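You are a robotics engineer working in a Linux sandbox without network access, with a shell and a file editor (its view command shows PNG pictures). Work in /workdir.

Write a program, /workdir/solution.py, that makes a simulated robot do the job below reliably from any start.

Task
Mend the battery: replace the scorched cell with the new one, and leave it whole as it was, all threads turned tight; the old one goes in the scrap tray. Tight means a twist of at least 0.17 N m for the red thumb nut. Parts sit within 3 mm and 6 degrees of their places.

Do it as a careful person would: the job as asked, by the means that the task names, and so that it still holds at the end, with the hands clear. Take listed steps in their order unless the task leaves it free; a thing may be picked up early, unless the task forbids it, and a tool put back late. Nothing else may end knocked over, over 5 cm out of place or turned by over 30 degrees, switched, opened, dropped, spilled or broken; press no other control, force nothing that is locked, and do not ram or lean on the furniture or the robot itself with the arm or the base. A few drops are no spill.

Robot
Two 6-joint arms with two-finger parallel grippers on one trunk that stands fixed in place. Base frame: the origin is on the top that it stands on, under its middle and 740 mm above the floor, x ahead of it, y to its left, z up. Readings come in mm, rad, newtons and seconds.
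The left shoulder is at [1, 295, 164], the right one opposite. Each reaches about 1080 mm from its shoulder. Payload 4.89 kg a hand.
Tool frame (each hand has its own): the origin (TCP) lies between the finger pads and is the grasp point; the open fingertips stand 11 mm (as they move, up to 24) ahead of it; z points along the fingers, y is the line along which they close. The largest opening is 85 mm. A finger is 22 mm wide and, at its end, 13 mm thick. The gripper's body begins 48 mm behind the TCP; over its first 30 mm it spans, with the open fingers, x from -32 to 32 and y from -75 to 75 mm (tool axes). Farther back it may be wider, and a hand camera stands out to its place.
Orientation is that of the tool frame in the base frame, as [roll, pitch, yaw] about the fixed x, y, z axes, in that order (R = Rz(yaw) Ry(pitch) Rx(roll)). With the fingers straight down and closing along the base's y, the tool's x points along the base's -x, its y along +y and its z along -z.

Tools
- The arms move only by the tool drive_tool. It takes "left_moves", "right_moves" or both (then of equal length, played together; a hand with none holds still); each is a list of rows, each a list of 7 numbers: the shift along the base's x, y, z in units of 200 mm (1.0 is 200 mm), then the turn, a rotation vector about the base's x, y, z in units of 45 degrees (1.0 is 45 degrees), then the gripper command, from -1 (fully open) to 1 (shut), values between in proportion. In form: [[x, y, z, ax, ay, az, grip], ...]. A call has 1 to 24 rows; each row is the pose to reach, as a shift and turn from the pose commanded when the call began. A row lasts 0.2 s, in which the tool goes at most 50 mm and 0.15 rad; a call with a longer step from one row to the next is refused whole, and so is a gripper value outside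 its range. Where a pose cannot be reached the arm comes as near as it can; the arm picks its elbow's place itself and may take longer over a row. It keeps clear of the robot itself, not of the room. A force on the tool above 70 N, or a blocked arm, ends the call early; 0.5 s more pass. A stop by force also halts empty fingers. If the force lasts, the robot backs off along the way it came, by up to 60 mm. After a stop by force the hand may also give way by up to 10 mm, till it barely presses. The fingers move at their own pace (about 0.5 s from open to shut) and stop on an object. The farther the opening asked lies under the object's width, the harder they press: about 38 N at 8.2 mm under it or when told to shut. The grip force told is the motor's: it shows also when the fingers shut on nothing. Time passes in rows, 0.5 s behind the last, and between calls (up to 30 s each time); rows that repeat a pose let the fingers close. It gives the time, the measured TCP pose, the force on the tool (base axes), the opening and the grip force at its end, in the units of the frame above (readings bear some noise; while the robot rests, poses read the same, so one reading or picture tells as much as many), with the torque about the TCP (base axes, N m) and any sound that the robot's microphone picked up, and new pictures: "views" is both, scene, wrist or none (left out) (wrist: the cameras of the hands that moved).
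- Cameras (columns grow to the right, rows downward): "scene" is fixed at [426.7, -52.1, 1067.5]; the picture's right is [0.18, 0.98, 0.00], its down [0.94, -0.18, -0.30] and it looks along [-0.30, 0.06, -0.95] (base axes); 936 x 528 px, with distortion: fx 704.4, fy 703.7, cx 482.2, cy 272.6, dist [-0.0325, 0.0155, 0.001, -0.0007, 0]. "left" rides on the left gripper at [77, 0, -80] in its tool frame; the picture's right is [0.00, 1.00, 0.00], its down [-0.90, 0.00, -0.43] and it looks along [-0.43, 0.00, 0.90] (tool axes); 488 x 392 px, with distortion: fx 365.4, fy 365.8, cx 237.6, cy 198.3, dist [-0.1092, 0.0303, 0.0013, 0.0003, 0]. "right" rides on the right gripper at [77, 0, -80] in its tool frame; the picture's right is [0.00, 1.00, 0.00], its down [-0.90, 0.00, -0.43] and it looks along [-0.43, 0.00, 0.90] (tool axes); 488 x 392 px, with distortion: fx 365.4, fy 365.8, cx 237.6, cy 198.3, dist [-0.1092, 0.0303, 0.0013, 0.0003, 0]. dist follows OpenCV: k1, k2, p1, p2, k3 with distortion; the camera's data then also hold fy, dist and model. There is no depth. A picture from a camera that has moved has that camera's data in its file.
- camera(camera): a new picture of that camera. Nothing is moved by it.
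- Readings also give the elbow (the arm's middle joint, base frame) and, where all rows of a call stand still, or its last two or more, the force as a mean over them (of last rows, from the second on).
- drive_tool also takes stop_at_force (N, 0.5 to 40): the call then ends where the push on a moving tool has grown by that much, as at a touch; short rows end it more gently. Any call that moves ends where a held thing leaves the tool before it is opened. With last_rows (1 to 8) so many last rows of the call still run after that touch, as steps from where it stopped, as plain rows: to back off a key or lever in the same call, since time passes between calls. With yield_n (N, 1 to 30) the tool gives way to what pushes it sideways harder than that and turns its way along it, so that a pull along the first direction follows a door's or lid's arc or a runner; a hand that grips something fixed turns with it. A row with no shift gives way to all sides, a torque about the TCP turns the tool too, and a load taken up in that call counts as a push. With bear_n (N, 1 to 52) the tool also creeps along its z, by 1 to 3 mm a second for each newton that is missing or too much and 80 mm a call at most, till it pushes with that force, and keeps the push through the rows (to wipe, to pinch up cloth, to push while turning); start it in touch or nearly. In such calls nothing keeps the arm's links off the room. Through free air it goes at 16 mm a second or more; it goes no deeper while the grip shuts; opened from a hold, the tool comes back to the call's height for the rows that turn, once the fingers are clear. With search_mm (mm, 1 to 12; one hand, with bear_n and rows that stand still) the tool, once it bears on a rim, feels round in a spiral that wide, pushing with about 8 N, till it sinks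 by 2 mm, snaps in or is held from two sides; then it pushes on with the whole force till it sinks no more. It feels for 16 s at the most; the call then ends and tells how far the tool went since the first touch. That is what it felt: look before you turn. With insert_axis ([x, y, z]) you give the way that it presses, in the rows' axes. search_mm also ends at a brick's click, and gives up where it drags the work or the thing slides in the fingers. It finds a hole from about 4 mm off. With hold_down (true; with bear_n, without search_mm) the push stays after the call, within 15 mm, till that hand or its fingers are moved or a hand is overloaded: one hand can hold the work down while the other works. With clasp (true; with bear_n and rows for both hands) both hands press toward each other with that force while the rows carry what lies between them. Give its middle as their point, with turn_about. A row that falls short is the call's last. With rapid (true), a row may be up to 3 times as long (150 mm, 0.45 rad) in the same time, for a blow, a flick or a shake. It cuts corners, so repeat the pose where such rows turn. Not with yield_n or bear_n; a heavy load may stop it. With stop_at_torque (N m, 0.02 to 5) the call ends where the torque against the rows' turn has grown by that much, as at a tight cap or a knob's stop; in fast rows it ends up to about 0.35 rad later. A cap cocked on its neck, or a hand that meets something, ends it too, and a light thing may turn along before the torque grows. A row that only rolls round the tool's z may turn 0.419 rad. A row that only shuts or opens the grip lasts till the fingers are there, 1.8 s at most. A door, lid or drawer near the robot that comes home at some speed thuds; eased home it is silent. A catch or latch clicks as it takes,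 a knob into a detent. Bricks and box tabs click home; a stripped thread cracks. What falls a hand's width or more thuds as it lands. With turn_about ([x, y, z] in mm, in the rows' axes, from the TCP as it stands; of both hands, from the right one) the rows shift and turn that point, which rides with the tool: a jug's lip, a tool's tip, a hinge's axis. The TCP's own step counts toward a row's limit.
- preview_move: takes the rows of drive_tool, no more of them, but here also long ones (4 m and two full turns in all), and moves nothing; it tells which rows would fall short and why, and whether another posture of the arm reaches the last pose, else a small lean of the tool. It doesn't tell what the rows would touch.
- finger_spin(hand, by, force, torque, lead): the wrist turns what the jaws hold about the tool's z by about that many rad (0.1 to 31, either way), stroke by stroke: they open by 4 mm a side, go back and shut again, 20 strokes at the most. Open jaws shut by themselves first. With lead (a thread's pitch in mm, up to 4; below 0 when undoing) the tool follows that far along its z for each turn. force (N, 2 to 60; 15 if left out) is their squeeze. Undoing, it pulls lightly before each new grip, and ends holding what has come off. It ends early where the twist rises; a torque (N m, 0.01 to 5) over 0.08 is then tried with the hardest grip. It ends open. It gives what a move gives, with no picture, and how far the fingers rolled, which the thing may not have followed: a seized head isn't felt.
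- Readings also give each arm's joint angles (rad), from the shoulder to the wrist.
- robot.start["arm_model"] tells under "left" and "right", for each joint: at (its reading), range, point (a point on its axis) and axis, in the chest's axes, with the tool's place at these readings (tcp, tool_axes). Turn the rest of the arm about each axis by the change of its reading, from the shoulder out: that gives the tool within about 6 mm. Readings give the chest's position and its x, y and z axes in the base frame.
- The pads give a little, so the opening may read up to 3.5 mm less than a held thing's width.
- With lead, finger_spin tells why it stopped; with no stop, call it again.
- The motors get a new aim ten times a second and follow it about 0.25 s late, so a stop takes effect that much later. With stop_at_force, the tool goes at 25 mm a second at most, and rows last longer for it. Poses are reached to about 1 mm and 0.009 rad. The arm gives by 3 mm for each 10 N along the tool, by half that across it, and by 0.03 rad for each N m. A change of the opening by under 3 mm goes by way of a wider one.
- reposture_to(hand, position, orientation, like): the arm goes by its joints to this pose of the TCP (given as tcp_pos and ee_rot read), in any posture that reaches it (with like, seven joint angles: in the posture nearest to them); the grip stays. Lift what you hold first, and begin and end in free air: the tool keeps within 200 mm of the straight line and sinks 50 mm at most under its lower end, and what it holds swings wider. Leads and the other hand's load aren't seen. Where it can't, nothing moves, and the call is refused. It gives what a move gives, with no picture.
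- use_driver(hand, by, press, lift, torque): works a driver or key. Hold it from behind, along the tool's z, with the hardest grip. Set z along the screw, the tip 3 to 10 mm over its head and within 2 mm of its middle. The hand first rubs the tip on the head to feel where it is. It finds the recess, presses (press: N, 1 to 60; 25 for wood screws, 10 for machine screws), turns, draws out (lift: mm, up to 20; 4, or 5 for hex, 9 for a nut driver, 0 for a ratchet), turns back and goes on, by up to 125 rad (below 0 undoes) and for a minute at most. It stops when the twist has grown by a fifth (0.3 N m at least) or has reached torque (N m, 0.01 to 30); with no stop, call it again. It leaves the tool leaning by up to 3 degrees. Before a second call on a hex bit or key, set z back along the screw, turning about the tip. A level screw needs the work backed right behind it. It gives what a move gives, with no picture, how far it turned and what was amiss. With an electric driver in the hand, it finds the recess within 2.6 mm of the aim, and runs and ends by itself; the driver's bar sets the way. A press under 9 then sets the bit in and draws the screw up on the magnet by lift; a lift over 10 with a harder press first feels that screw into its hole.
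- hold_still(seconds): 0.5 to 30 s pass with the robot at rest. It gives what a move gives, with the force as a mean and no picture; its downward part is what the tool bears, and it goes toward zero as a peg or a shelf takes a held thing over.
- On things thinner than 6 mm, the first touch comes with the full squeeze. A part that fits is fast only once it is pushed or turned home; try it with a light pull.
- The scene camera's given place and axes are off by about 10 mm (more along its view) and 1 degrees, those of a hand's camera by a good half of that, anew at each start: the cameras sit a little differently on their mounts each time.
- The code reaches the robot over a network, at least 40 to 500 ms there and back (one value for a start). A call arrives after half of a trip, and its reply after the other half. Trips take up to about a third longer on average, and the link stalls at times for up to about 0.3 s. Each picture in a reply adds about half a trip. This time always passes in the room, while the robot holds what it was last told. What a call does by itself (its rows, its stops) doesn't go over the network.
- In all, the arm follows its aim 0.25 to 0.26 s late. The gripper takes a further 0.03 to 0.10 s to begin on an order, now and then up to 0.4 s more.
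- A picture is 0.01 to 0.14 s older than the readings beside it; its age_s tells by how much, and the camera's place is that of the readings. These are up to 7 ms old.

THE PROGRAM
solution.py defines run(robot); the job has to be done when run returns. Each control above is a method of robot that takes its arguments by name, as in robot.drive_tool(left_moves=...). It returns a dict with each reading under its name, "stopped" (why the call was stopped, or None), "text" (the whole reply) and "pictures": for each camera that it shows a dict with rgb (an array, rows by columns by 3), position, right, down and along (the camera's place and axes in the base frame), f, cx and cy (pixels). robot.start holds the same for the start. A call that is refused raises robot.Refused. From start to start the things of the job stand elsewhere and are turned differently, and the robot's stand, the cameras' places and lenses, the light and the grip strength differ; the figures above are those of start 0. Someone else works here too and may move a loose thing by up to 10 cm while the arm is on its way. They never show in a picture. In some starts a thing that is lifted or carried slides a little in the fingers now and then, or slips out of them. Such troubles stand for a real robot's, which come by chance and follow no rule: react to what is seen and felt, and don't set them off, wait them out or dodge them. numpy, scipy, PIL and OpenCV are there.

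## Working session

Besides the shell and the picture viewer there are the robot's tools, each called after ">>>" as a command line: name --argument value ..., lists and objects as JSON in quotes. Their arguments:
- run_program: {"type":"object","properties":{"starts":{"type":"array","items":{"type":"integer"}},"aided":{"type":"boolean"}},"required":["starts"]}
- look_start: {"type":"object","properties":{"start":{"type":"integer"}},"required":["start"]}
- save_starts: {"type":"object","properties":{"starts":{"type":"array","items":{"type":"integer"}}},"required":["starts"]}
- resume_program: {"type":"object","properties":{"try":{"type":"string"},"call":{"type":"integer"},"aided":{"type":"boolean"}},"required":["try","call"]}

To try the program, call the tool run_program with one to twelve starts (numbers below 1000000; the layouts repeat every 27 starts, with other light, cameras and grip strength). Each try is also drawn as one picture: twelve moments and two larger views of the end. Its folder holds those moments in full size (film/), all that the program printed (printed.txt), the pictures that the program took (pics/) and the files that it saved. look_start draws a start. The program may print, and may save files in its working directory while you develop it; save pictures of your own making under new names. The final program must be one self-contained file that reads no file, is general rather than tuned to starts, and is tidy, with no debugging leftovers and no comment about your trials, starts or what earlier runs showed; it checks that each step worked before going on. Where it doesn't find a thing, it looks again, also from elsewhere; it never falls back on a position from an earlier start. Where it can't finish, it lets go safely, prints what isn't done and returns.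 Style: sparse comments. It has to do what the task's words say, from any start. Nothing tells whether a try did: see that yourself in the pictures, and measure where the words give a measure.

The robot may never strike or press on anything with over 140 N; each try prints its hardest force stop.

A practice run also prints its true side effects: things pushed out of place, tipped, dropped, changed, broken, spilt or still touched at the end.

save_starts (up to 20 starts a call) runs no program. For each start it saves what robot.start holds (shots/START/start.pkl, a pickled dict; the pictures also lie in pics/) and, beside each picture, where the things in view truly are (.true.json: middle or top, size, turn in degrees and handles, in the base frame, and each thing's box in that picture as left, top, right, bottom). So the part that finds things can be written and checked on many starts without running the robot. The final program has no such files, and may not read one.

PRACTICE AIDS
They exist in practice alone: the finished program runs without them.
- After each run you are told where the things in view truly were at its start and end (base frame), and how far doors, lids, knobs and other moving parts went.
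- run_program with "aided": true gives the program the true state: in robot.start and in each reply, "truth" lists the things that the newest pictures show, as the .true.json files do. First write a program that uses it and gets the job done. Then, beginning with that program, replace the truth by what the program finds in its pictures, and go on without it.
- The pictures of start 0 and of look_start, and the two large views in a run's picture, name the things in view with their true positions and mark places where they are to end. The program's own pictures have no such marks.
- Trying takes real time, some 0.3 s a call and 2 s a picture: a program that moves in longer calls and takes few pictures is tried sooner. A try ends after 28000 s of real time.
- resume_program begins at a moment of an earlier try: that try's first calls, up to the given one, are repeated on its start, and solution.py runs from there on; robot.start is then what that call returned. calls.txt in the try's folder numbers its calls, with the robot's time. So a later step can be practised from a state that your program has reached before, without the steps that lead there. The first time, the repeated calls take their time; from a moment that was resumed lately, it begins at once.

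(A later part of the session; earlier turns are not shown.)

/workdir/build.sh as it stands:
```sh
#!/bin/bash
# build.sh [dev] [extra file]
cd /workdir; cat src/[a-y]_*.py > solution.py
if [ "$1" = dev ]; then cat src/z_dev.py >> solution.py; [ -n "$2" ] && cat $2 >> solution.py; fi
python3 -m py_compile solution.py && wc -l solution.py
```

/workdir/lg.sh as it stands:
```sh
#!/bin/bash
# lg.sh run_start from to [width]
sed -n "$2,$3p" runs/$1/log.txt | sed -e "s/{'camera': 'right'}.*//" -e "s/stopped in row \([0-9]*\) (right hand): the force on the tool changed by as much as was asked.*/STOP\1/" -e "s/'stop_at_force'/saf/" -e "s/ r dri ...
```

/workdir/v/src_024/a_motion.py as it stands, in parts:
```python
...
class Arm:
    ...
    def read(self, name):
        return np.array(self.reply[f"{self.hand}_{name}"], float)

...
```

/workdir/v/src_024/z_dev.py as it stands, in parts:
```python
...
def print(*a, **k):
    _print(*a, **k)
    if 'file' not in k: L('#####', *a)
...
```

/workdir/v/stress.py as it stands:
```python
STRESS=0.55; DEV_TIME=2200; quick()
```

```bash
cd /workdir && cat > v/scan.py <<'E'
import sys,re,glob,numpy as np
for d in sorted(glob.glob(f'/workdir/runs/{sys.argv[1]}_*')):
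    L=open(d+'/log.txt').read().split('\n'); F=[]; step=0; srch=[]; bad=[]; sights=[]; gaps=[]
    for l in L:
        if '##### Done' in l: step+=1
        m=re.search(r' F \[([^\]]+)\]',l)
        if m: F.append((np.linalg.norm(np.array(m.group(1).split(),float)),step))
        if 'search_mm' in l: srch.append(step)
        if '> locate' in l and 'False' in l: bad.append(step)
        m=re.search(r"> sight \('([a-z ]+)', \('([0-9.]+)'",l)
        if m: sights.append((float(m.group(2)),m.group(1)))
        if re.search(r"> sight \('[a-z ]+', None",l) and step: bad.append(-step)
    print(d[-12:],'maxF %.0f@%d'%max(F),'search',srch,'locate-/sight-',bad[:12],'worst sight',min(sights),'short previews',sum('fall short' in l for l in L))
E
python3 v/scan.py 026; python3 v/scan.py 023; for s in 114 121; do grep -n -B3 -A0 "slipped" runs/026_start$s/log.txt | cut -c1-170; done
```

```text
026_start110 maxF 5@9 search [] locate-/sight- [6] worst sight (0.78, 'new cell') short previews 15
026_start111 maxF 5@10 search [7, 10] locate-/sight- [] worst sight (0.75, 'new cell') short previews 0
026_start112 maxF 9@7 search [7] locate-/sight- [] worst sight (0.6, 'new cell') short previews 7
026_start113 maxF 5@3 search [7, 9, 10] locate-/sight- [] worst sight (0.84, 'new cell') short previews 17
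026_start114 maxF 7@7 search [7, 7] locate-/sight- [6, 6] worst sight (0.64, 'new cell') short previews 24
026_start115 maxF 7@3 search [8, 9] locate-/sight- [] worst sight (0.75, 'scorched cell') short previews 9
026_start116 maxF 4@10 search [10] locate-/sight- [] worst sight (0.78, 'lid') short previews 0
026_start117 maxF 5@11 search [] locate-/sight- [] worst sight (0.64, 'new cell') short previews 0
026_start118 maxF 5@10 search [7] locate-/sight- [] worst sight (0.7, 'new cell') short previews 0
026_start119 maxF 4@9 search [8, 9] locate-/sight- [] worst sight (0.77, 'scrap tray') short previews 2
026_start120 maxF 5@10 search [] locate-/sight- [] worst sight (0.75, 'new cell') short previews 3
026_start121 maxF 4@9 search [9] locate-/sight- [] worst sight (0.71, 'new cell') short previews 16
023_start100 maxF 6@2 search [] locate-/sight- [] worst sight (0.62, 'scrap tray') short previews 0
023_start101 maxF 6@3 search [8, 9] locate-/sight- [] worst sight (0.76, 'new cell') short previews 0
023_start102 maxF 5@7 search [7] locate-/sight- [] worst sight (0.76, 'scrap tray') short previews 9
023_start103 maxF 5@11 search [] locate-/sight- [] worst sight (0.69, 'scrap tray') short previews 3
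023_start104 maxF 4@3 search [] locate-/sight- [-4, -4, -4, -4, -4, -4, -4, -4, -4, -4, -4, -4] worst sight (0.62, 'lid') short previews 0
023_start105 maxF 5@11 search [9] locate-/sight- [-1] worst sight (0.77, 'new cell') short previews 8
023_start106 maxF 6@11 search [] locate-/sight- [] worst sight (0.72, 'new cell') short previews 4
023_start107 maxF 13@8 search [8, 9] locate-/sight- [] worst sight (0.73, 'new cell') short previews 7
023_start108 maxF 8@9 search [7, 8, 9, 10] locate-/sight- [6] worst sight (0.69, 'new cell') short previews 122
023_start109 maxF 5@10 search [7] locate-/sight- [] worst sight (0.67, 'scrap tray') short previews 3
59-  56.8 44 r hold_ {'seconds': 1.0} [172.  284.7  72.5] yaw -60 lean 0.4 gap 18.0 F [-0.2 -0.6  0. ] Tz -0.03 
60-  58.2 45 r drive {'stop_at_force': 4.5} [172.1 284.6  77. ] yaw -60 lean 0.4 gap 18.0 F [ 0.  -0.1  0.1] Tz -0.01 
61-  60.8 48 r drive  [171.8 284.3 125. ] yaw -60 lean 0.4 gap 0.0 F [-0.3 -0.6 -0.4] Tz -0.02 
62:  60.8 ##### Trouble: the held thing has slipped.
49-  47.6 34 r hold_ {'seconds': 1.0} [205.6 261.3  73. ] yaw -60 lean 0.4 gap 18.1 F [-0.6 -0.8 -0.8] Tz -0.03 
50-  49.0 35 r drive {'stop_at_force': 4.5} [205.8 261.3  76.7] yaw -60 lean 0.4 gap 18.1 F [ 0.  -0.8 -0.2] Tz -0.02 
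51-  51.6 38 r drive  [205.7 260.9 126.6] yaw -60 lean 0.4 gap 0.0 F [-0.2 -0.1  0.1] Tz -0.02 stopped in row 4 (right hand): the held thing left the tool; the commanded 
52:  51.6 ##### Trouble: the held thing has slipped.
--
211- 444.0 198 r drive {'stop_at_force': 4.5} [155.6  70.4 106.4] yaw -130 lean 0.2 gap 18.3 F [-0.2  0.4 -0.4] Tz 0.05 
212- 446.2 201 r drive  [156.2  69.7 124.9] yaw -130 lean 0.2 gap 18.3 F [ 0.2  0.  -0.2] Tz -0.02 
213- 447.4 202 r drive  [165.2  87.  125.6] yaw -130 lean 0.4 gap 0.1 F [ 0.  -0.3 -0.1] Tz 0.01 stopped in row 4 (right hand): the held thing left the tool; the commande
214: 447.4 ##### Trouble: the held thing has slipped.
```

View /workdir/runs/026_start121/film.png

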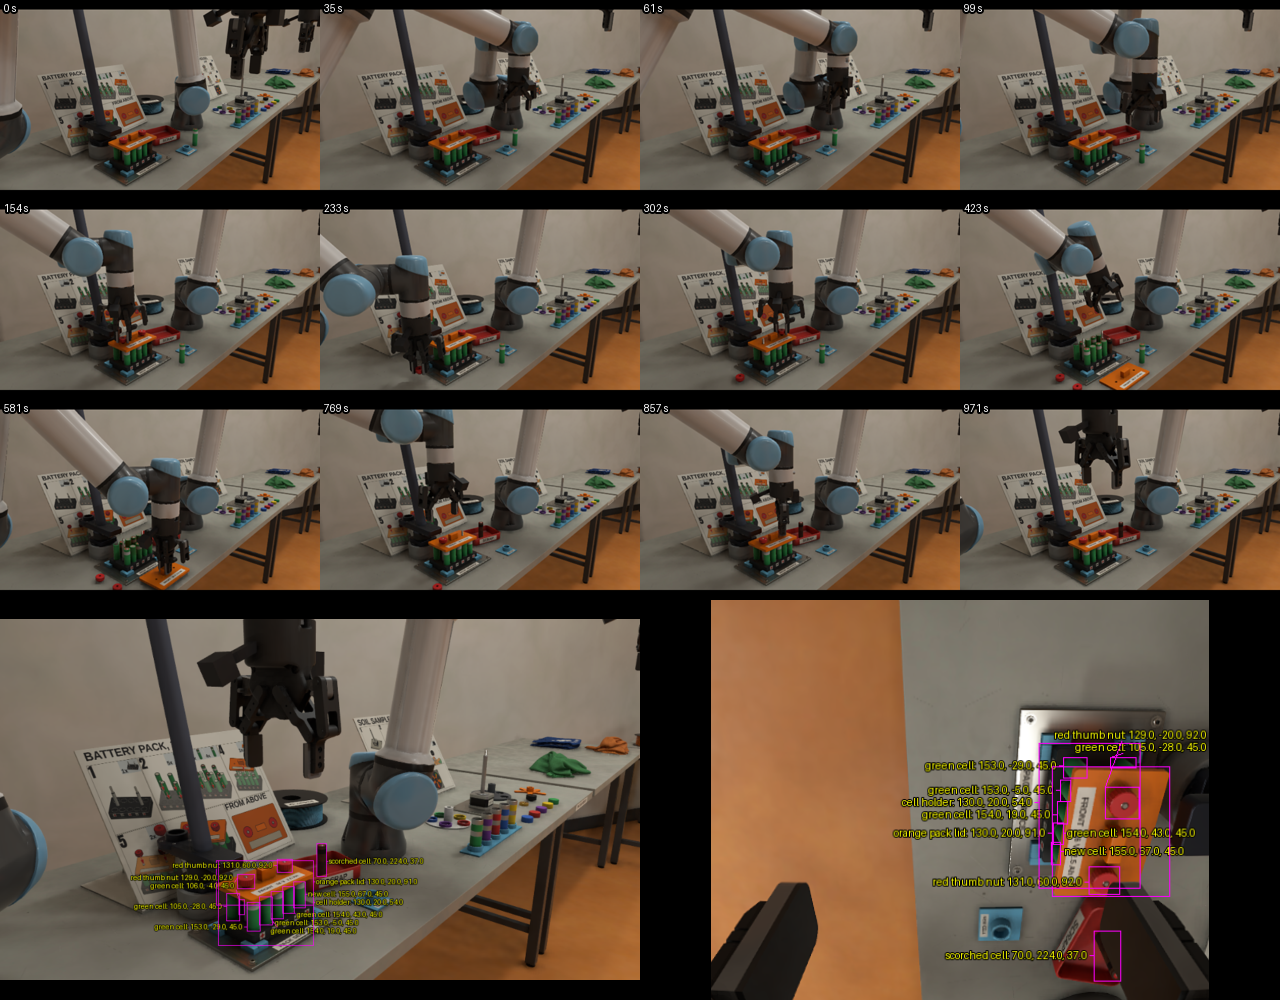

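```bash
cd /workdir && ./lg.sh 026_start121 214 330 150 | grep -v "preview\|camer" | cut -c1-150 | head -90
```

```text
 447.4 ##### Trouble: the held thing has slipped.
 448.1 203 [165.1 86.8 125.5] yaw -130 lean 0.2 gap 0.1 F [0.8 -0.1 -0.6] Tz 0.00 
 450.1 204 {saf: 5.0} [164.8 86.3 142. ] yaw -130 lean 0.2 gap 0.1 F [-0.4 0.1 0.3] Tz 0.00 
 452.9 212 [165.4 87. 150.8] yaw -130 lean 0.4 gap 0.1 F [0.1 -0.2 0. ] Tz -0.01 
 455.1 213 [23.7 269.5 159.3] yaw -150 lean 25.2 gap 84.9 F [-0.5 -1.2 0.3] Tz 0.00 
 455.1 > sight (scrap tray, (0.95, [66.7 224.8 15. ]  yaw 165))
 459.0 219 [114.1 177.5 161.1] yaw -150 lean 25.1 gap 84.9 F [0.4 0.2 0.1] Tz -0.01 
 459.0 > sight (scrap tray, (0.99, [70.8 221.9 15. ]  yaw 165))
 459.0 > locate (scrap tray, True, [70.4 222.9 15. ]  yaw 165, TRUE, [])
 464.4 222 [148.3 82.4 150.9] yaw -21 lean 3.6 gap 84.9 F [-0.5 -0.1 0.1] Tz 0.03 
 465.8 223 [153.8 67.9 150.4] yaw -0 lean 0.4 gap 84.9 F [-0.2 0.1 -0.5] Tz -0.01 
 465.8 > socket_holds (scorched cell, np.True_)
 470.6 226 [156.6 71.2 142.4] yaw -130 lean 0.3 gap 27.4 F [-0.8 -0.6 0.7] Tz -0.02 
 472.6 227 {saf: 5.0} [156.1 71.3 109.4] yaw -130 lean 0.2 gap 27.4 F [-0.6 0.2 0. ] Tz 0.00 
 473.4 228 [156.9 70.4 108.4] yaw -130 lean 0.2 gap 27.4 F [0.4 0.8 -0.7] Tz 0.04 
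 474.2 229 [156.2 71.2 108.4] yaw -130 lean 0.3 gap 27.4 F [0.8 0.1 0. ] Tz -0.01 
 476.5 230 {saf: 4.5} [156.6 71. 81.9] yaw -130 lean 0.3 gap 27.4 F [0.4 0.1 0.2] Tz 0.02 
 477.5 231 [156.1 70.2 82. ] yaw -130 lean 0.2 gap 18.5 F [-0.9 -0.6 0.3] Tz 0.02 
 479.0 232 {saf: 8.0} [156.5 70.6 85.5] yaw -130 lean 0.2 gap 18.5 F [-1. -0.4 -0.6] Tz 0.00 
 480.6 233 r hold_ {seconds: 1.0} [156.5 70.5 85.5] yaw -130 lean 0.2 gap 18.5 F [0.2 -0.2 -0.3] Tz 0.01 
 482.8 234 {saf: 4.5} [155.9 70.2 105.9] yaw -130 lean 0.2 gap 18.5 F [0.1 -0.1 -1.4] Tz -0.01 
 484.9 237 [156.1 69.9 124.7] yaw -130 lean 0.2 gap 18.5 F [0.3 0.5 -0.5] Tz 0.00 
 486.2 238 [177.3 110.2 125.4] yaw -130 lean 0.3 gap 18.5 F [-0.6 -0.8 -0.4] Tz 0.00 
 488.4 239 [70.1 227.3 125.2] yaw -90 lean 0.1 gap 18.5 F [-0.3 0.1 -0.3] Tz -0.04 
 488.4 > carry_over 
 488.4 > refit (scrap tray, [70.7 223. 15. ]  yaw 165, was, [70.4 222.9 15. ]  yaw 165, tool-d, [-0. -0.4 -0. ], TRUE, [])
 490.3 241 {saf: 5.0} [70.7 226.8 98. ] yaw -90 lean 0.1 gap 18.5 F [0.2 0.2 -0.5] Tz 0.00 
 493.1 242 {saf: 3.0} [70.5 226.9 74. ] yaw -90 lean 0.1 gap 18.5 F [-0.1 0.1 0.1] Tz 0.00 STOP11
 494.2 243 {saf: 3.0} [70.6 226.7 74. ] yaw -90 lean 0.2 gap 18.0 F [-0.2 -0.4 0. ] Tz -0.05 STOP3
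 495.1 244 [70.6 226.7 73.9] yaw -90 lean 0.2 gap 30.3 F [-0.2 0.2 -0.2] Tz 0.02 
 497.5 246 [70.6 226.7 142.5] yaw -90 lean 0.2 gap 30.3 F [-0.1 0.5 0.4] Tz 0.01 
 498.3 247 [70.2 222.8 144.8] yaw -90 lean 0.2 gap 85.2 F [-0.2 0.6 -0.2] Tz 0.00 
 498.3 > sight (scorched cell, (0.82, [70.3 227.4 32.5]  yaw 89))
 502.9 255 [229.5 -19.7 185.1] yaw -90 lean 0.4 gap 85.2 F [0.8 -0.6 0.3] Tz -0.02 
 506.3 256 [230.3 -20. 184.7] yaw 0 lean 0.4 gap 85.2 F [-0.1 0.6 0.7] Tz 0.01 
 508.8 257 [69.8 228. 145.2] yaw -0 lean 0.6 gap 85.2 F [0.3 0.2 0. ] Tz 0.03 
 508.8 > sight (scorched cell, (0.90, [67.5 223.6 32.5]  yaw 89))
 508.8 > locate (scorched cell, True, [70.3 224.2 36.5]  yaw 89, TRUE, [])
 508.8 ##### Done: put the scorched cell in the scrap tray.
 513.5 262 [230.8 -20.9 184.7] yaw -0 lean 0.3 gap 85.2 F [-1.1 0.9 0.3] Tz -0.03 
 515.2 263 [244.5 125.5 145.5] yaw 0 lean 0.3 gap 85.2 F [0.8 0.4 -0.6] Tz -0.01 
 515.2 > sight (new cell, (0.98, [244.2 124.7 32.5]  yaw 179))
 520.4 266 [244.3 125.1 145. ] yaw -120 lean 0.1 gap 85.2 F [-0.2 -0.1 -0.6] Tz 0.04 
 520.4 > sight (new cell, (0.95, [244.9 125.2 32.5]  yaw 179))
 520.4 > locate (new cell, True, [244.7 124.9 32.5]  yaw 179, TRUE, [])
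 523.1 270 [246. 127.9 142.1] yaw -105 lean 0.0 gap 34.4 F [0.2 -0.8 0.1] Tz -0.04 
 525.7 271 {saf: 5.0} [245.4 128.8 96.1] yaw -105 lean 0.0 gap 34.4 F [-0.4 -0.1 0.8] Tz 0.00 
 525.7 > refit (new cell, [244.6 124.9 32.5]  yaw 179, was, [244.7 124.9 32.5]  yaw 179, tool-d, [0.1 0. 0. ], TRUE, [])
 528.3 273 {saf: 4.5} [246.1 130.1 70.4] yaw -105 lean 0.0 gap 34.4 F [-1. 0.1 0.9] Tz -0.01 
 529.0 274 [245.6 128.8 70. ] yaw -105 lean 0.0 gap 34.4 F [0.5 -0.6 0. ] Tz 0.03 
 530.0 275 [245.6 128.7 70.1] yaw -105 lean 0.0 gap 17.9 F [0.7 -0.2 0.9] Tz -0.03 
 531.5 276 {saf: 8.0} [245.7 128. 73. ] yaw -105 lean 0.0 gap 17.9 F [-0.2 0.8 -1. ] Tz -0.03 
 533.1 277 r hold_ {seconds: 1.0} [245.7 128. 72.9] yaw -105 lean 0.0 gap 17.9 F [-0.3 -0.9 -0.2] Tz 0.01 
 534.5 278 {saf: 4.5} [245.7 127.9 77.6] yaw -105 lean 0.0 gap 17.9 F [-0.4 0.4 -0.7] Tz 0.03 
 537.1 281 [245.4 127.4 125.2] yaw -105 lean 0.0 gap 17.9 F [0.7 0. -0.4] Tz 0.00 
 538.9 282 [177. 111.2 124.9] yaw -130 lean 0.1 gap 17.9 F [-0.6 0. -0.6] Tz -0.01 
 540.2 283 [155.9 71.2 124.9] yaw -130 lean 0.1 gap 17.9 F [0.6 0.3 -1.4] Tz 0.01 
 540.2 > carry_over 
 541.0 284 {saf: 5.0} [156.4 70.8 122.3] yaw -130 lean 0.1 gap 17.9 F [0.2 -0.1 -0.5] Tz 0.01 
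 543.0 285 {saf: 3.0} [157.9 71.4 104. ] yaw -130 lean 0.1 gap 17.9 F [0. -0.7 -0.9] Tz 0.02 
 543.8 286 [155.9 70.8 103.4] yaw -130 lean 0.1 gap 17.9 F [-0.2 0.1 -0.2] Tz -0.02 
 544.5 287 [156. 70.9 104.3] yaw -130 lean 0.4 gap 17.9 F [-0.1 0.3 -1.3] Tz -0.01 
 548.0 288 {saf: 3.0} [156.1 70.9 82.1] yaw -130 lean 0.5 gap 17.9 F [0.3 0. -0.4] Tz 0.02 STOP14
 549.1 289 {saf: 3.0} [156.1 70.9 82. ] yaw -130 lean 0.5 gap 17.9 F [-0.4 -0.1 0.8] Tz 0.00 STOP2
 550.0 290 [156.1 70.9 82. ] yaw -130 lean 0.5 gap 27.0 F [-0.9 0. -0.5] Tz 0.01 
 551.5 292 [156.5 70.1 143. ] yaw -130 lean 0.5 gap 27.0 F [0.4 0.4 -0.2] Tz 0.00 
 555.9 293 [154.1 68.3 148.8] yaw 0 lean 0.1 gap 85.2 F [-0.2 -0.5 -0.4] Tz 0.04 
 555.9 > socket_holds (new cell, np.True_)
 555.9 ##### Done: put the new cell in.
 558.7 296 [260.6 19.9 145.5] yaw 0 lean 0.1 gap 85.2 F [0.2 -0.1 -0.8] Tz 0.03 
 558.7 > sight (lid, (0.99, [260. 20.5 3.5]  yaw 0))
 564.2 299 [259.8 20.5 144.9] yaw -120 lean 0.2 gap 85.2 F [-0.2 0.5 0.9] Tz 0.00 
 564.2 > sight (lid, (0.99, [260.3 20.3 3.5]  yaw -180))
 564.2 > locate (lid, True, [260.2 20.4 3.6]  yaw 0, TRUE, [])
 566.7 302 [260.1 20.8 141.9] yaw -90 lean 0.1 gap 30.1 F [0.1 0.8 -0.5] Tz -0.02 
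 570.7 303 {saf: 5.0} [260.4 20. 58.6] yaw -90 lean 0.3 gap 30.1 F [-0.2 0.3 0.6] Tz -0.03 
 570.7 > refit (lid, [260.2 21.1 3.6]  yaw -0, was, [260.2 20.4 3.6]  yaw 0, tool-d, [-0.7 -0.1 0. ], TRUE, [])
 573.3 305 {saf: 4.5} [259.8 20.9 34.9] yaw -90 lean 0.2 gap 30.1 F [0.4 -0.4 -0.6] Tz -0.03 
 574.1 306 [260.4 20.2 33.5] yaw -90 lean 0.3 gap 30.1 F [-0.1 0.5 -0.1] Tz -0.02 
 574.9 307 [259.8 20.7 33.2] yaw -90 lean 0.5 gap 30.1 F [-0.4 0.1 0.7] Tz -0.01 
 575.6 308 [259. 20.1 35. ] yaw -90 lean 0.3 gap 30.1 F [-0.1 0.1 -0.3] Tz -0.02 
 576.6 309 [259.7 19. 34.8] yaw -90 lean 0.3 gap 14.3 F [-0.6 -1.3 0.3] Tz 0.05 
 578.1 310 {saf: 8.0} [259.6 20.5 37.7] yaw -90 lean 0.4 gap 14.3 F [0.3 -0.3 -0.2] Tz 0.03 
 579.7 311 r hold_ {seconds: 1.0} [259.6 20.6 37.7] yaw -90 lean 0.3 gap 14.3 F [0.9 -0.4 -1. ] Tz -0.02 
 581.1 312 {saf: 4.5} [260. 20.1 42.7] yaw -90 lean 0.3 gap 14.3 F [-0.2 -0.2 -1. ] Tz 0.03 
 582.8 314 [260.3 20.1 152.9] yaw -90 lean 0.4 gap 14.3 F [0.1 0.5 -1.6] Tz 0.00 
 584.6 315 [129. 19.6 151.4] yaw -90 lean 0.1 gap 14.3 F [-0.3 -0.2 -1.5] Tz -0.02 
 584.6 > carry_over 
```

```bash
cd /workdir && echo 'STRESS=0.35; DEV_TIME=1800; quick()' > v/stress.py && ./build.sh dev v/stress.py
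```

```text
1702 solution.py
```

>>> run_program --starts '[112,41,42,43,44,46,47,48,49,50]' --aided true

```text
start 112: the program ran to its end; ended at 1115 s after 671 calls; force stops 0; side effects: bp lid on the floor; picture: runs/027_start112/film.png
truly, at the start (base frame, mm): green cell middle [104.0, -178.0, 45.0], turned 90.0 degrees; green cell middle [104.0, -154.0, 45.0], turned 90.0 degrees; green cell middle [104.0, -130.0, 45.0], turned 90.0 degrees; green cell middle [104.0, -106.0, 45.0], turned 90.0 degrees; new cell middle [153.0, -193.0, 39.0], turned 57.0 degrees; green cell middle [56.0, -106.0, 45.0], turned 90.0 degrees; green cell middle [56.0, -82.0, 45.0], turned 90.0 degrees; orange pack lid middle [80.0, -130.0, 91.0], turned 90.0 degrees; red thumb nut middle [80.0, -170.0, 92.0], turned 90.0 degrees; red thumb nut middle [80.0, -90.0, 92.0], turned 90.0 degrees; scorched cell middle [104.0, -82.0, 45.0], turned 90.0 degrees
truly, at the end (base frame, mm): green cell middle [104.0, -179.0, 45.0], turned 91.0 degrees; green cell middle [104.0, -155.0, 45.0], turned 91.0 degrees; green cell middle [104.0, -131.0, 45.0], turned 91.0 degrees; green cell middle [103.0, -107.0, 45.0], turned 90.0 degrees; new cell middle [103.0, -83.0, 45.0], turned 17.0 degrees; green cell middle [56.0, -179.0, 45.0], turned 90.0 degrees; green cell middle [56.0, -155.0, 45.0], turned 91.0 degrees; green cell middle [55.0, -131.0, 45.0], turned 91.0 degrees; green cell middle [55.0, -107.0, 45.0], turned 91.0 degrees; green cell middle [55.0, -83.0, 45.0], turned 91.0 degrees; orange pack lid middle [823.0, 78.0, -726.0], turned 23.0 degrees; red thumb nut middle [160.0, -4.0, 8.0], turned -29.0 degrees; red thumb nut middle [216.0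, -15.0, 8.0], turned 66.0 degrees; scorched cell middle [35.0, 158.0, 37.0], turned 130.0 degrees; scrap tray top [14.0, 138.0, 4.0], turned 92.0 degrees; cell holder middle [80.0, -131.0, 54.0], turned 90.0 degrees
Done: find the pack.
Done: get the new cell ready.
Done: take the first nut off.
Done: take the second nut off.
Done: take the lid off.
Done: find the scorched cell.
Done: put the scorched cell in the scrap tray.
Done: put the new cell in.
Trouble: the lid is not where it was.
INJECTED drop ['lid', 8, 2, 0.9425240179583845] [  79.6 -131.   152.7]
Trouble: the held thing has slipped.
Trouble: the lid was not found.
Trouble: the lid was not found.
Trouble: the lid was not found.
Trouble: the lid was not found.
Trouble: the lid was not found.
Trouble: the lid was not found.
Trouble: the lid was not found.
Stopped, as the step failed again and again. Not done: put the lid on; screw the first nut tight; screw the second nut tight; check the first nut again; withdraw the hand.

start 41: the program ran to its end; ended at 827 s after 472 calls; force stops 0; side effects: none; picture: runs/027_start41/film.png
truly, at the start (base frame, mm): green cell middle [154.0, -78.0, 45.0], turned 90.0 degrees; green cell middle [154.0, -54.0, 45.0], turned 90.0 degrees; green cell middle [154.0, -30.0, 45.0], turned 90.0 degrees; green cell middle [154.0, -6.0, 45.0], turned 90.0 degrees; new cell middle [240.0, 253.0, 33.0], turned 59.0 degrees; green cell middle [106.0, -78.0, 45.0], turned 90.0 degrees; orange pack lid middle [130.0, -30.0, 91.0], turned 90.0 degrees; red thumb nut middle [130.0, -70.0, 92.0], turned 90.0 degrees; red thumb nut middle [130.0, 10.0, 92.0], turned 90.0 degrees; scorched cell middle [154.0, 18.0, 45.0], turned 90.0 degrees; scrap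 tray top [25.0, 192.0, 4.0], turned 80.0 degrees
truly, at the end (base frame, mm): green cell middle [154.0, -79.0, 45.0], turned 90.0 degrees; green cell middle [154.0, -55.0, 45.0], turned 90.0 degrees; green cell middle [154.0, -31.0, 45.0], turned 90.0 degrees; green cell middle [154.0, -7.0, 45.0], turned 90.0 degrees; new cell middle [154.0, 18.0, 45.0], turned 21.0 degrees; orange pack lid middle [130.0, -31.0, 91.0], turned 90.0 degrees; red thumb nut middle [130.0, -71.0, 98.0], turned 83.0 degrees; red thumb nut middle [130.0, 9.0, 98.0], turned -35.0 degrees; scorched cell middle [27.0, 191.0, 13.0], turned 170.0 degrees; cell holder middle [130.0, -31.0, 54.0], turned 90.0 degrees
Done: find the pack.
INJECTED drop ['new cell', 1, 1, 0.6947111216932566] [240.8 252.6 125.6]
Trouble: the held thing has slipped.
Done: get the new cell ready.
Done: take the first nut off.
Done: take the second nut off.
Done: take the lid off.
Done: find the scorched cell.
INJECTED drop ['scorched cell', 6, 3, 0.5301619341761424] [ 51.6 172.7 124.7]
Trouble: the held thing has slipped.
Done: put the scorched cell in the scrap tray.
Done: put the new cell in.
INJECTED drop ['lid', 8, 1, 0.7459469159682952] [260.3 -30.9 152.3]
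Trouble: the held thing has slipped.
Done: put the lid on.
Done: screw the first nut tight.
INJECTED drop ['nut', 10, 2, 0.9883195648027577] [129.4  10.  144.5]
Trouble: the held thing has slipped.
Done: screw the second nut tight.
Done: check the first nut again.
Done: withdraw the hand.

start 42: the program ran to its end; ended at 986 s after 534 calls; force stops 0; side effects: none; picture: runs/027_start42/film.png
truly, at the start (base frame, mm): green cell middle [154.0, -178.0, 45.0], turned 90.0 degrees; green cell middle [154.0, -154.0, 45.0], turned 90.0 degrees; green cell middle [154.0, -130.0, 45.0], turned 90.0 degrees; green cell middle [154.0, -106.0, 45.0], turned 90.0 degrees; new cell middle [238.0, -172.0, 33.0], turned -82.0 degrees; green cell middle [106.0, -106.0, 45.0], turned 90.0 degrees; green cell middle [106.0, -82.0, 45.0], turned 90.0 degrees; orange pack lid middle [130.0, -130.0, 91.0], turned 90.0 degrees; red thumb nut middle [130.0, -170.0, 92.0], turned 90.0 degrees; red thumb nut middle [130.0, -90.0, 92.0], turned 90.0 degrees; scorched cell middle [154.0, -82.0, 45.0], turned 90.0 degrees; scrap tray top [134.0, 149.0, 4.0], turned 68.0 degrees; cell holder middle [130.0, -130.0, 54.0], turned 90.0 degrees
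truly, at the end (base frame, mm): green cell middle [153.0, -179.0, 45.0], turned 89.0 degrees; green cell middle [153.0, -154.0, 45.0], turned 89.0 degrees; green cell middle [154.0, -130.0, 45.0], turned 90.0 degrees; green cell middle [154.0, -106.0, 45.0], turned 90.0 degrees; new cell middle [154.0, -83.0, 45.0], turned -124.0 degrees; green cell middle [106.0, -106.0, 45.0], turned 90.0 degrees; green cell middle [106.0, -82.0, 45.0], turned 90.0 degrees; orange pack lid middle [130.0, -130.0, 91.0], turned 89.0 degrees; red thumb nut middle [129.0, -170.0, 98.0], turned 9.0 degrees; red thumb nut middle [130.0, -90.0, 98.0], turned 179.0 degrees; scorched cell middle [135.0, 148.0, 37.0], turned 122.0 degrees; scrap tray top [134.0, 149.0, 4.0], turned 68.0 degrees; cell holder middle [130.0, -130.0, 54.0], turned 89.0 degrees; scrap tray middle [134.0, 149.0, 15.0], turned 68.0 degrees
Done: find the pack.
Done: get the new cell ready.
INJECTED drop ['nut', 2, 2, 0.9159159226916364] [160.2  -5.3  51.5]
Trouble: the held thing has slipped.
Done: take the first nut off.
INJECTED drop ['nut', 3, 1, 0.18409284542085935] [176.4  10.3 141.7]
Trouble: the held thing has slipped.
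Done: take the second nut off.
INJECTED drop ['lid', 4, 2, 0.8570171505570119] [264.5 -80.   57.3]
Trouble: the held thing has slipped.
Done: take the lid off.
Done: find the scorched cell.
Done: put the scorched cell in the scrap tray.
Done: put the new cell in.
Done: put the lid on.
Done: screw the first nut tight.
Trouble: a pose was not reached.
Trouble: a pose was not reached.
Done: screw the second nut tight.
Done: check the first nut again.
Done: withdraw the hand.

start 43: the program crashed; ended at 675 s after 355 calls; force stops 0; side effects: none; picture: runs/027_start43/film.png
truly, at the start (base frame, mm): green cell middle [154.0, -128.0, 45.0], turned 90.0 degrees; green cell middle [154.0, -104.0, 45.0], turned 90.0 degrees; green cell middle [154.0, -80.0, 45.0], turned 90.0 degrees; green cell middle [154.0, -56.0, 45.0], turned 90.0 degrees; new cell middle [120.0, 57.0, 33.0], turned 157.0 degrees; green cell middle [106.0, -32.0, 45.0], turned 90.0 degrees; orange pack lid middle [130.0, -80.0, 91.0], turned 90.0 degrees; red thumb nut middle [130.0, -120.0, 92.0], turned 90.0 degrees; red thumb nut middle [130.0, -40.0, 92.0], turned 90.0 degrees; scorched cell middle [154.0, -32.0, 45.0], turned 90.0 degrees
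truly, at the end (base frame, mm): green cell middle [155.0, -128.0, 45.0], turned 90.0 degrees; new cell middle [155.0, -31.0, 45.0], turned 117.0 degrees; orange pack lid middle [132.0, -79.0, 91.0], turned 90.0 degrees; red thumb nut middle [231.0, 18.0, 10.0], turned -150.0 degrees; red thumb nut middle [150.0, 89.0, 10.0], turned 56.0 degrees; scorched cell middle [48.0, 181.0, 37.0], turned 131.0 degrees; scrap tray top [49.0, 181.0, 4.0], turned 115.0 degrees; cell holder middle [131.0, -79.0, 54.0], turned 90.0 degrees; scrap tray middle [49.0, 181.0, 15.0], turned 115.0 degrees; battery pack leaflet middle [-178.0, -120.0, 133.0], turned 88.0 degrees
4.5]
Trouble: the held thing has slipped.
solution.py:1236: RuntimeWarning: invalid value encountered in arccos
  half = np.degrees(np.arccos(axis[2])) / 2
Traceback (most recent call last):
  File "solution.py", line 1578, in run
    job.attempt(step)
    ~~~~~~~~~~~^^^^^^
  File "solution.py", line 1655, in attempt
    return _attempt(self, step)
  File "solution.py", line 1554, in attempt
    return step(count > 0)
  File "solution.py", line 1672, in put_nut_on
    try: put(self, i, again)
         ~~~^^^^^^^^^^^^^^^^
  File "solution.py", line 1513, in put_nut_on
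    self.take_upright(nut)
    ~~~~~~~~~~~~~~~~~^^^^^
  File "solution.py", line 1296, in take_upright
    self.make_handy(thing)
    ~~~~~~~~~~~~~~~^^^^^^^
  File "solution.py", line 1292, in make_handy
    self.restage(thing)
    ~~~~~~~~~~~~^^^^^^^
  File "solution.py", line 1270, in restage
    if not plan and (places := self.tipping_places(thing)):
                               ~~~~~~~~~~~~~~~~~~~^^^^^^^
  File "solution.py", line 1261, in tipping_places
    found += [pose] if self.tipping_plan(thing) else []
                       ~~~~~~~~~~~~~~~~~^^^^^^^
  File "solution.py", line 1253, in tipping_plan
    return self.plan(thing, ((grasp, functools.partial(self.places, thing, r)) for grasp, r in self.tipping_grasps(thing)))
                                                                                               ~~~~~~~~~~~~~~~~~~~^^^^^^^
  File "solution.py", line 1238, in tipping_grasps
    return [(grasp, swing(axis, UP) * r) for grasp in grasps]
                                                      ^^^^^^
  File "solution.py", line 1196, in side_grasps
    grasp = grasp_at(thing, thing.pose.p + shift * line, hand_down(toward + side, lean, toward), 12)
                                                         ~~~~~~~~~^^^^^^^^^^^^^^^^^^^^^^^^^^^^^
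  File "solution.py", line 98, in hand_down
    return tip_over(lean, toward) * about_z(yaw) * FLIP
           ~~~~~~~~~~~~~~~~~~~~~~~^~~~~~~~~~~~~~
  File "scipy/spatial/transform/_rotation.pyx", line 2692, in scipy.spatial.transform._rotation.Rotation.__mul__
  File "scipy/spatial/transform/_rotation.pyx", line 870, in scipy.spatial.transform._rotation.Rotation.__init__
ValueError: Found zero norm quaternions in `quat`.

start 44: the program ran to its end; ended at 739 s after 356 calls; force stops 0; side effects: none; picture: runs/027_start44/film.png
truly, at the start (base frame, mm): green cell middle [154.0, -128.0, 45.0], turned 90.0 degrees; green cell middle [154.0, -104.0, 45.0], turned 90.0 degrees; green cell middle [154.0, -80.0, 45.0], turned 90.0 degrees; green cell middle [154.0, -56.0, 45.0], turned 90.0 degrees; new cell middle [225.0, 165.0, 33.0], turned -100.0 degrees; green cell middle [106.0, -32.0, 45.0], turned 90.0 degrees; orange pack lid middle [130.0, -80.0, 91.0], turned 90.0 degrees; red thumb nut middle [130.0, -120.0, 92.0], turned 90.0 degrees; red thumb nut middle [130.0, -40.0, 92.0], turned 90.0 degrees; scorched cell middle [154.0, -32.0, 45.0], turned 90.0 degrees; scrap tray top [108.0, 145.0, 4.0], turned 69.0 degrees
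truly, at the end (base frame, mm): green cell middle [155.0, -129.0, 45.0], turned 90.0 degrees; green cell middle [155.0, -105.0, 45.0], turned 90.0 degrees; green cell middle [155.0, -81.0, 45.0], turned 90.0 degrees; green cell middle [154.0, -56.0, 45.0], turned 91.0 degrees; new cell middle [155.0, -32.0, 45.0], turned -141.0 degrees; green cell middle [106.0, -32.0, 45.0], turned 91.0 degrees; orange pack lid middle [130.0, -80.0, 91.0], turned 91.0 degrees; red thumb nut middle [131.0, -120.0, 98.0], turned 144.0 degrees; red thumb nut middle [130.0, -40.0, 98.0], turned -174.0 degrees; scorched cell middle [107.0, 145.0, 37.0], turned 131.0 degrees; scrap tray top [108.0, 145.0, 4.0], turned 69.0 degrees; cell holder middle [131.0, -80.0, 54.0], turned 90.0 degrees; scrap tray middle [108.0, 145.0, 15.0], turned 69.0 degrees
Done: find the pack.
Done: get the new cell ready.
Done: take the first nut off.
Done: take the second nut off.
Done: take the lid off.
Done: find the scorched cell.
Done: put the scorched cell in the scrap tray.
Done: put the new cell in.
INJECTED drop ['lid', 8, 3, 0.6836919995791348] [130.8 -80.4 141.1]
Trouble: the held thing has slipped.
Done: put the lid on.
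Done: screw the first nut tight.
INJECTED drop ['nut', 10, 2, 0.2718303384982024] [ 205.7 -122.3  143. ]
Trouble: the held thing has slipped.
Done: screw the second nut tight.
Done: check the first nut again.
Done: withdraw the hand.

start 46: the program crashed; ended at 938 s after 484 calls; force stops 0; side effects: none; picture: runs/027_start46/film.png
truly, at the start (base frame, mm): green cell middle [154.0, -128.0, 45.0], turned 90.0 degrees; green cell middle [154.0, -104.0, 45.0], turned 90.0 degrees; green cell middle [154.0, -80.0, 45.0], turned 90.0 degrees; green cell middle [154.0, -56.0, 45.0], turned 90.0 degrees; new cell middle [87.0, -264.0, 33.0], turned 153.0 degrees; green cell middle [106.0, -56.0, 45.0], turned 90.0 degrees; green cell middle [106.0, -32.0, 45.0], turned 90.0 degrees; orange pack lid middle [130.0, -80.0, 91.0], turned 90.0 degrees; red thumb nut middle [130.0, -120.0, 92.0], turned 90.0 degrees; red thumb nut middle [130.0, -40.0, 92.0], turned 90.0 degrees; scorched cell middle [154.0, -32.0, 45.0], turned 90.0 degrees; scrap tray top [83.0, 121.0, 4.0], turned 86.0 degrees
truly, at the end (base frame, mm): green cell middle [154.0, -129.0, 45.0], turned 90.0 degrees; green cell middle [154.0, -105.0, 45.0], turned 90.0 degrees; green cell middle [154.0, -81.0, 45.0], turned 90.0 degrees; green cell middle [154.0, -56.0, 45.0], turned 90.0 degrees; new cell middle [154.0, -33.0, 45.0], turned 171.0 degrees; green cell middle [106.0, -57.0, 45.0], turned 91.0 degrees; green cell middle [106.0, -33.0, 45.0], turned 91.0 degrees; orange pack lid middle [130.0, -81.0, 91.0], turned 90.0 degrees; red thumb nut middle [130.0, -121.0, 98.0], turned 172.0 degrees; red thumb nut middle [155.0, 51.0, 10.0], turned 156.0 degrees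; scorched cell middle [115.0, 85.0, 37.0], turned 109.0 degrees; scrap tray top [83.0, 121.0, 4.0], turned 86.0 degrees; scrap tray middle [83.0, 121.0, 15.0], turned 86.0 degrees; cell holder middle [130.0, -81.0, 54.0], turned 90.0 degrees; battery pack leaflet middle [-198.0, -167.0, 133.0], turned 91.0 degrees
 lid on.
Done: screw the first nut tight.
solution.py:1236: RuntimeWarning: invalid value encountered in arccos
  half = np.degrees(np.arccos(axis[2])) / 2
Traceback (most recent call last):
  File "solution.py", line 1578, in run
    job.attempt(step)
    ~~~~~~~~~~~^^^^^^
  File "solution.py", line 1655, in attempt
    return _attempt(self, step)
  File "solution.py", line 1554, in attempt
    return step(count > 0)
  File "solution.py", line 1672, in put_nut_on
    try: put(self, i, again)
         ~~~^^^^^^^^^^^^^^^^
  File "solution.py", line 1513, in put_nut_on
    self.take_upright(nut)
    ~~~~~~~~~~~~~~~~~^^^^^
  File "solution.py", line 1296, in take_upright
    self.make_handy(thing)
    ~~~~~~~~~~~~~~~^^^^^^^
  File "solution.py", line 1292, in make_handy
    self.restage(thing)
    ~~~~~~~~~~~~^^^^^^^
  File "solution.py", line 1270, in restage
    if not plan and (places := self.tipping_places(thing)):
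                               ~~~~~~~~~~~~~~~~~~~^^^^^^^
  File "solution.py", line 1261, in tipping_places
    found += [pose] if self.tipping_plan(thing) else []
                       ~~~~~~~~~~~~~~~~~^^^^^^^
  File "solution.py", line 1253, in tipping_plan
    return self.plan(thing, ((grasp, functools.partial(self.places, thing, r)) for grasp, r in self.tipping_grasps(thing)))
                                                                                               ~~~~~~~~~~~~~~~~~~~^^^^^^^
  File "solution.py", line 1238, in tipping_grasps
    return [(grasp, swing(axis, UP) * r) for grasp in grasps]
                                                      ^^^^^^
  File "solution.py", line 1196, in side_grasps
    grasp = grasp_at(thing, thing.pose.p + shift * line, hand_down(toward + side, lean, toward), 12)
                                                         ~~~~~~~~~^^^^^^^^^^^^^^^^^^^^^^^^^^^^^
  File "solution.py", line 98, in hand_down
    return tip_over(lean, toward) * about_z(yaw) * FLIP
           ~~~~~~~~~~~~~~~~~~~~~~~^~~~~~~~~~~~~~
  File "scipy/spatial/transform/_rotation.pyx", line 2692, in scipy.spatial.transform._rotation.Rotation.__mul__
  File "scipy/spatial/transform/_rotation.pyx", line 870, in scipy.spatial.transform._rotation.Rotation.__init__
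ValueError: Found zero norm quaternions in `quat`.

start 47: the program crashed; ended at 739 s after 370 calls; force stops 0; side effects: none; picture: runs/027_start47/film.png
truly, at the start (base frame, mm): green cell middle [154.0, -78.0, 45.0], turned 90.0 degrees; green cell middle [154.0, -54.0, 45.0], turned 90.0 degrees; green cell middle [154.0, -30.0, 45.0], turned 90.0 degrees; green cell middle [154.0, -6.0, 45.0], turned 90.0 degrees; new cell middle [75.0, -190.0, 33.0], turned 20.0 degrees; green cell middle [106.0, -78.0, 45.0], turned 90.0 degrees; green cell middle [106.0, -54.0, 45.0], turned 90.0 degrees; orange pack lid middle [130.0, -30.0, 91.0], turned 90.0 degrees; red thumb nut middle [130.0, -70.0, 92.0], turned 90.0 degrees; red thumb nut middle [130.0, 10.0, 92.0], turned 90.0 degrees; scorched cell middle [154.0, 18.0, 45.0], turned 90.0 degrees; scrap tray top [126.0, 175.0, 4.0], turned 91.0 degrees
truly, at the end (base frame, mm): green cell middle [153.0, -78.0, 45.0], turned 89.0 degrees; green cell middle [153.0, -54.0, 45.0], turned 89.0 degrees; green cell middle [154.0, -30.0, 45.0], turned 89.0 degrees; green cell middle [153.0, -5.0, 45.0], turned 90.0 degrees; new cell middle [154.0, 18.0, 45.0], turned -21.0 degrees; green cell middle [105.0, -77.0, 45.0], turned 89.0 degrees; green cell middle [105.0, -53.0, 45.0], turned 90.0 degrees; orange pack lid middle [129.0, -30.0, 91.0], turned 89.0 degrees; red thumb nut middle [129.0, -69.0, 98.0], turned 113.0 degrees; red thumb nut middle [246.0, 142.0, 10.0], turned -155.0 degrees; scorched cell middle [127.0, 174.0, 37.0], turned 131.0 degrees; scrap tray top [126.0, 175.0, 4.0], turned 91.0 degrees; scrap tray middle [126.0, 175.0, 15.0], turned 91.0 degrees; cell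 holder middle [129.0, -29.0, 54.0], turned 90.0 degrees; green sample tube middle [245.0, 513.0, 42.0], turned 90.0 degrees; purple sample tube middle [245.0, 569.0, 42.0], turned 90.0 degrees
4.1]
Trouble: the held thing has slipped.
solution.py:1236: RuntimeWarning: invalid value encountered in arccos
  half = np.degrees(np.arccos(axis[2])) / 2
Traceback (most recent call last):
  File "solution.py", line 1578, in run
    job.attempt(step)
    ~~~~~~~~~~~^^^^^^
  File "solution.py", line 1655, in attempt
    return _attempt(self, step)
  File "solution.py", line 1554, in attempt
    return step(count > 0)
  File "solution.py", line 1672, in put_nut_on
    try: put(self, i, again)
         ~~~^^^^^^^^^^^^^^^^
  File "solution.py", line 1513, in put_nut_on
    self.take_upright(nut)
    ~~~~~~~~~~~~~~~~~^^^^^
  File "solution.py", line 1296, in take_upright
    self.make_handy(thing)
    ~~~~~~~~~~~~~~~^^^^^^^
  File "solution.py", line 1292, in make_handy
    self.restage(thing)
    ~~~~~~~~~~~~^^^^^^^
  File "solution.py", line 1270, in restage
    if not plan and (places := self.tipping_places(thing)):
                               ~~~~~~~~~~~~~~~~~~~^^^^^^^
  File "solution.py", line 1261, in tipping_places
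    found += [pose] if self.tipping_plan(thing) else []
                       ~~~~~~~~~~~~~~~~~^^^^^^^
  File "solution.py", line 1253, in tipping_plan
    return self.plan(thing, ((grasp, functools.partial(self.places, thing, r)) for grasp, r in self.tipping_grasps(thing)))
                                                                                               ~~~~~~~~~~~~~~~~~~~^^^^^^^
  File "solution.py", line 1238, in tipping_grasps
    return [(grasp, swing(axis, UP) * r) for grasp in grasps]
                                                      ^^^^^^
  File "solution.py", line 1196, in side_grasps
    grasp = grasp_at(thing, thing.pose.p + shift * line, hand_down(toward + side, lean, toward), 12)
                                                         ~~~~~~~~~^^^^^^^^^^^^^^^^^^^^^^^^^^^^^
  File "solution.py", line 98, in hand_down
    return tip_over(lean, toward) * about_z(yaw) * FLIP
           ~~~~~~~~~~~~~~~~~~~~~~~^~~~~~~~~~~~~~
  File "scipy/spatial/transform/_rotation.pyx", line 2692, in scipy.spatial.transform._rotation.Rotation.__mul__
  File "scipy/spatial/transform/_rotation.pyx", line 870, in scipy.spatial.transform._rotation.Rotation.__init__
ValueError: Found zero norm quaternions in `quat`.

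start 48: the program ran to its end; ended at 718 s after 364 calls; force stops 0; side effects: none; picture: runs/027_start48/film.png
truly, at the start (base frame, mm): green cell middle [154.0, -28.0, 45.0], turned 90.0 degrees; green cell middle [154.0, -4.0, 45.0], turned 90.0 degrees; green cell middle [154.0, 20.0, 45.0], turned 90.0 degrees; green cell middle [154.0, 44.0, 45.0], turned 90.0 degrees; new cell middle [283.0, -51.0, 33.0], turned 93.0 degrees; green cell middle [106.0, -28.0, 45.0], turned 90.0 degrees; green cell middle [106.0, -4.0, 45.0], turned 90.0 degrees; orange pack lid middle [130.0, 20.0, 91.0], turned 90.0 degrees; red thumb nut middle [130.0, -20.0, 92.0], turned 90.0 degrees; red thumb nut middle [130.0, 60.0, 92.0], turned 90.0 degrees; scorched cell middle [154.0, 68.0, 45.0], turned 90.0 degrees; scrap tray top [69.0, 222.0, 4.0], turned 65.0 degrees; green sample tube middle [245.0, 563.0, 42.0], turned 90.0 degrees; purple sample tube middle [245.0, 619.0, 42.0], turned 90.0 degrees; red sample tube middle [245.0, 675.0, 42.0], turned 90.0 degrees; blue sample tube middle [245.0, 731.0, 42.0], turned 90.0 degrees
truly, at the end (base frame, mm): green cell middle [154.0, -29.0, 45.0], turned 90.0 degrees; green cell middle [154.0, -5.0, 45.0], turned 89.0 degrees; green cell middle [155.0, 19.0, 45.0], turned 89.0 degrees; green cell middle [155.0, 44.0, 45.0], turned 89.0 degrees; new cell middle [155.0, 68.0, 45.0], turned 51.0 degrees; green cell middle [105.0, -28.0, 45.0], turned 89.0 degrees; green cell middle [106.0, -4.0, 45.0], turned 90.0 degrees; orange pack lid middle [130.0, 20.0, 91.0], turned 89.0 degrees; red thumb nut middle [130.0, -20.0, 98.0], turned 100.0 degrees; red thumb nut middle [131.0, 60.0, 98.0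], turned 53.0 degrees; scorched cell middle [70.0, 221.0, 37.0], turned 130.0 degrees; scrap tray top [69.0, 222.0, 4.0], turned 65.0 degrees; cell holder middle [130.0, 20.0, 54.0], turned 89.0 degrees
Done: find the pack.
Done: get the new cell ready.
INJECTED drop ['nut', 2, 3, 0.7545626059255695] [ 128.8 -110.6   23.8]
Trouble: the held thing has slipped.
Done: take the first nut off.
Done: take the second nut off.
INJECTED drop ['lid', 4, 2, 0.9949341957400176] [260.4  40.   61.1]
Trouble: the held thing has slipped.
Done: take the lid off.
Done: find the scorched cell.
Done: put the scorched cell in the scrap tray.
Done: put the new cell in.
INJECTED drop ['lid', 8, 2, 0.22491663636989942] [163.1  23.2 152.2]
Trouble: the held thing has slipped.
Done: put the lid on.
Done: screw the first nut tight.
Done: screw the second nut tight.
Done: check the first nut again.
Done: withdraw the hand.

start 49: the program ran to its end; ended at 845 s after 438 calls; force stops 0; side effects: none; picture: runs/027_start49/film.png
truly, at the start (base frame, mm): green cell middle [154.0, -128.0, 45.0], turned 90.0 degrees; green cell middle [154.0, -104.0, 45.0], turned 90.0 degrees; green cell middle [154.0, -80.0, 45.0], turned 90.0 degrees; green cell middle [154.0, -56.0, 45.0], turned 90.0 degrees; new cell middle [286.0, 88.0, 33.0], turned -164.0 degrees; green cell middle [106.0, -32.0, 45.0], turned 90.0 degrees; orange pack lid middle [130.0, -80.0, 91.0], turned 90.0 degrees; red thumb nut middle [130.0, -120.0, 92.0], turned 90.0 degrees; red thumb nut middle [130.0, -40.0, 92.0], turned 90.0 degrees; scorched cell middle [154.0, -32.0, 45.0], turned 90.0 degrees; scrap tray top [45.0, 163.0, 4.0], turned 60.0 degrees
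truly, at the end (base frame, mm): green cell middle [155.0, -128.0, 45.0], turned 90.0 degrees; green cell middle [154.0, -104.0, 45.0], turned 90.0 degrees; green cell middle [154.0, -80.0, 45.0], turned 91.0 degrees; green cell middle [154.0, -56.0, 45.0], turned 91.0 degrees; new cell middle [154.0, -31.0, 45.0], turned -144.0 degrees; green cell middle [106.0, -32.0, 45.0], turned 91.0 degrees; orange pack lid middle [130.0, -80.0, 91.0], turned 91.0 degrees; red thumb nut middle [131.0, -120.0, 98.0], turned -174.0 degrees; red thumb nut middle [130.0, -40.0, 98.0], turned -30.0 degrees; scorched cell middle [36.0, 147.0, 13.0], turned 151.0 degrees; scrap tray top [45.0, 163.0, 4.0], turned 60.0 degrees; cell holder middle [130.0, -80.0, 54.0], turned 91.0 degrees; scrap tray middle [45.0, 163.0, 15.0], turned 60.0 degrees
Done: find the pack.
Done: get the new cell ready.
Done: take the first nut off.
INJECTED drop ['nut', 3, 3, 0.6087394700078428] [235.3  15.1  23.7]
Trouble: the held thing has slipped.
Done: take the second nut off.
INJECTED drop ['lid', 4, 2, 0.33039953387324505] [260.2 -79.8 105.3]
Trouble: the held thing has slipped.
Done: take the lid off.
Done: find the scorched cell.
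INJECTED drop ['scorched cell', 6, 2, 0.7064764246447183] [ 45.  167.1 188.1]
Trouble: the held thing has slipped.
Done: put the scorched cell in the scrap tray.
Done: put the new cell in.
Done: put the lid on.
INJECTED drop ['nut', 9, 1, 0.8942030553870699] [151.4  59.2 144.5]
Trouble: the held thing has slipped.
Done: screw the first nut tight.
INJECTED drop ['nut', 10, 3, 0.5607688880096616] [130.  -39.9 133.3]
Trouble: the held thing has slipped.
Done: screw the second nut tight.
Done: check the first nut again.
Done: withdraw the hand.

start 50: the program ran to its end; ended at 707 s after 318 calls; force stops 0; side effects: none; picture: runs/027_start50/film.png
truly, at the start (base frame, mm): green cell middle [104.0, -178.0, 45.0], turned 90.0 degrees; green cell middle [104.0, -154.0, 45.0], turned 90.0 degrees; green cell middle [104.0, -130.0, 45.0], turned 90.0 degrees; green cell middle [104.0, -106.0, 45.0], turned 90.0 degrees; new cell middle [224.0, 31.0, 33.0], turned -26.0 degrees; green cell middle [56.0, -106.0, 45.0], turned 90.0 degrees; green cell middle [56.0, -82.0, 45.0], turned 90.0 degrees; orange pack lid middle [80.0, -130.0, 91.0], turned 90.0 degrees; red thumb nut middle [80.0, -170.0, 92.0], turned 90.0 degrees; red thumb nut middle [80.0, -90.0, 92.0], turned 90.0 degrees; scorched cell middle [104.0, -82.0, 45.0], turned 90.0 degrees
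truly, at the end (base frame, mm): green cell middle [104.0, -179.0, 45.0], turned 90.0 degrees; green cell middle [105.0, -155.0, 45.0], turned 90.0 degrees; green cell middle [105.0, -130.0, 45.0], turned 90.0 degrees; green cell middle [105.0, -106.0, 45.0], turned 91.0 degrees; new cell middle [105.0, -83.0, 45.0], turned -66.0 degrees; green cell middle [56.0, -106.0, 45.0], turned 90.0 degrees; green cell middle [56.0, -82.0, 45.0], turned 90.0 degrees; orange pack lid middle [80.0, -130.0, 91.0], turned 90.0 degrees; red thumb nut middle [81.0, -170.0, 98.0], turned 19.0 degrees; red thumb nut middle [81.0, -90.0, 98.0], turned 41.0 degrees; scorched cell middle [66.0, 146.0, 37.0], turned 123.0 degrees; cell holder middle [81.0, -130.0, 54.0], turned 90.0 degrees; scrap tray middle [66.0, 147.0, 15.0], turned 102.0 degrees
Done: find the pack.
Done: get the new cell ready.
Done: take the first nut off.
Done: take the second nut off.
Done: take the lid off.
Done: find the scorched cell.
Done: put the scorched cell in the scrap tray.
Done: put the new cell in.
Done: put the lid on.
Done: screw the first nut tight.
Done: screw the second nut tight.
Done: check the first nut again.
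Done: withdraw the hand.
```

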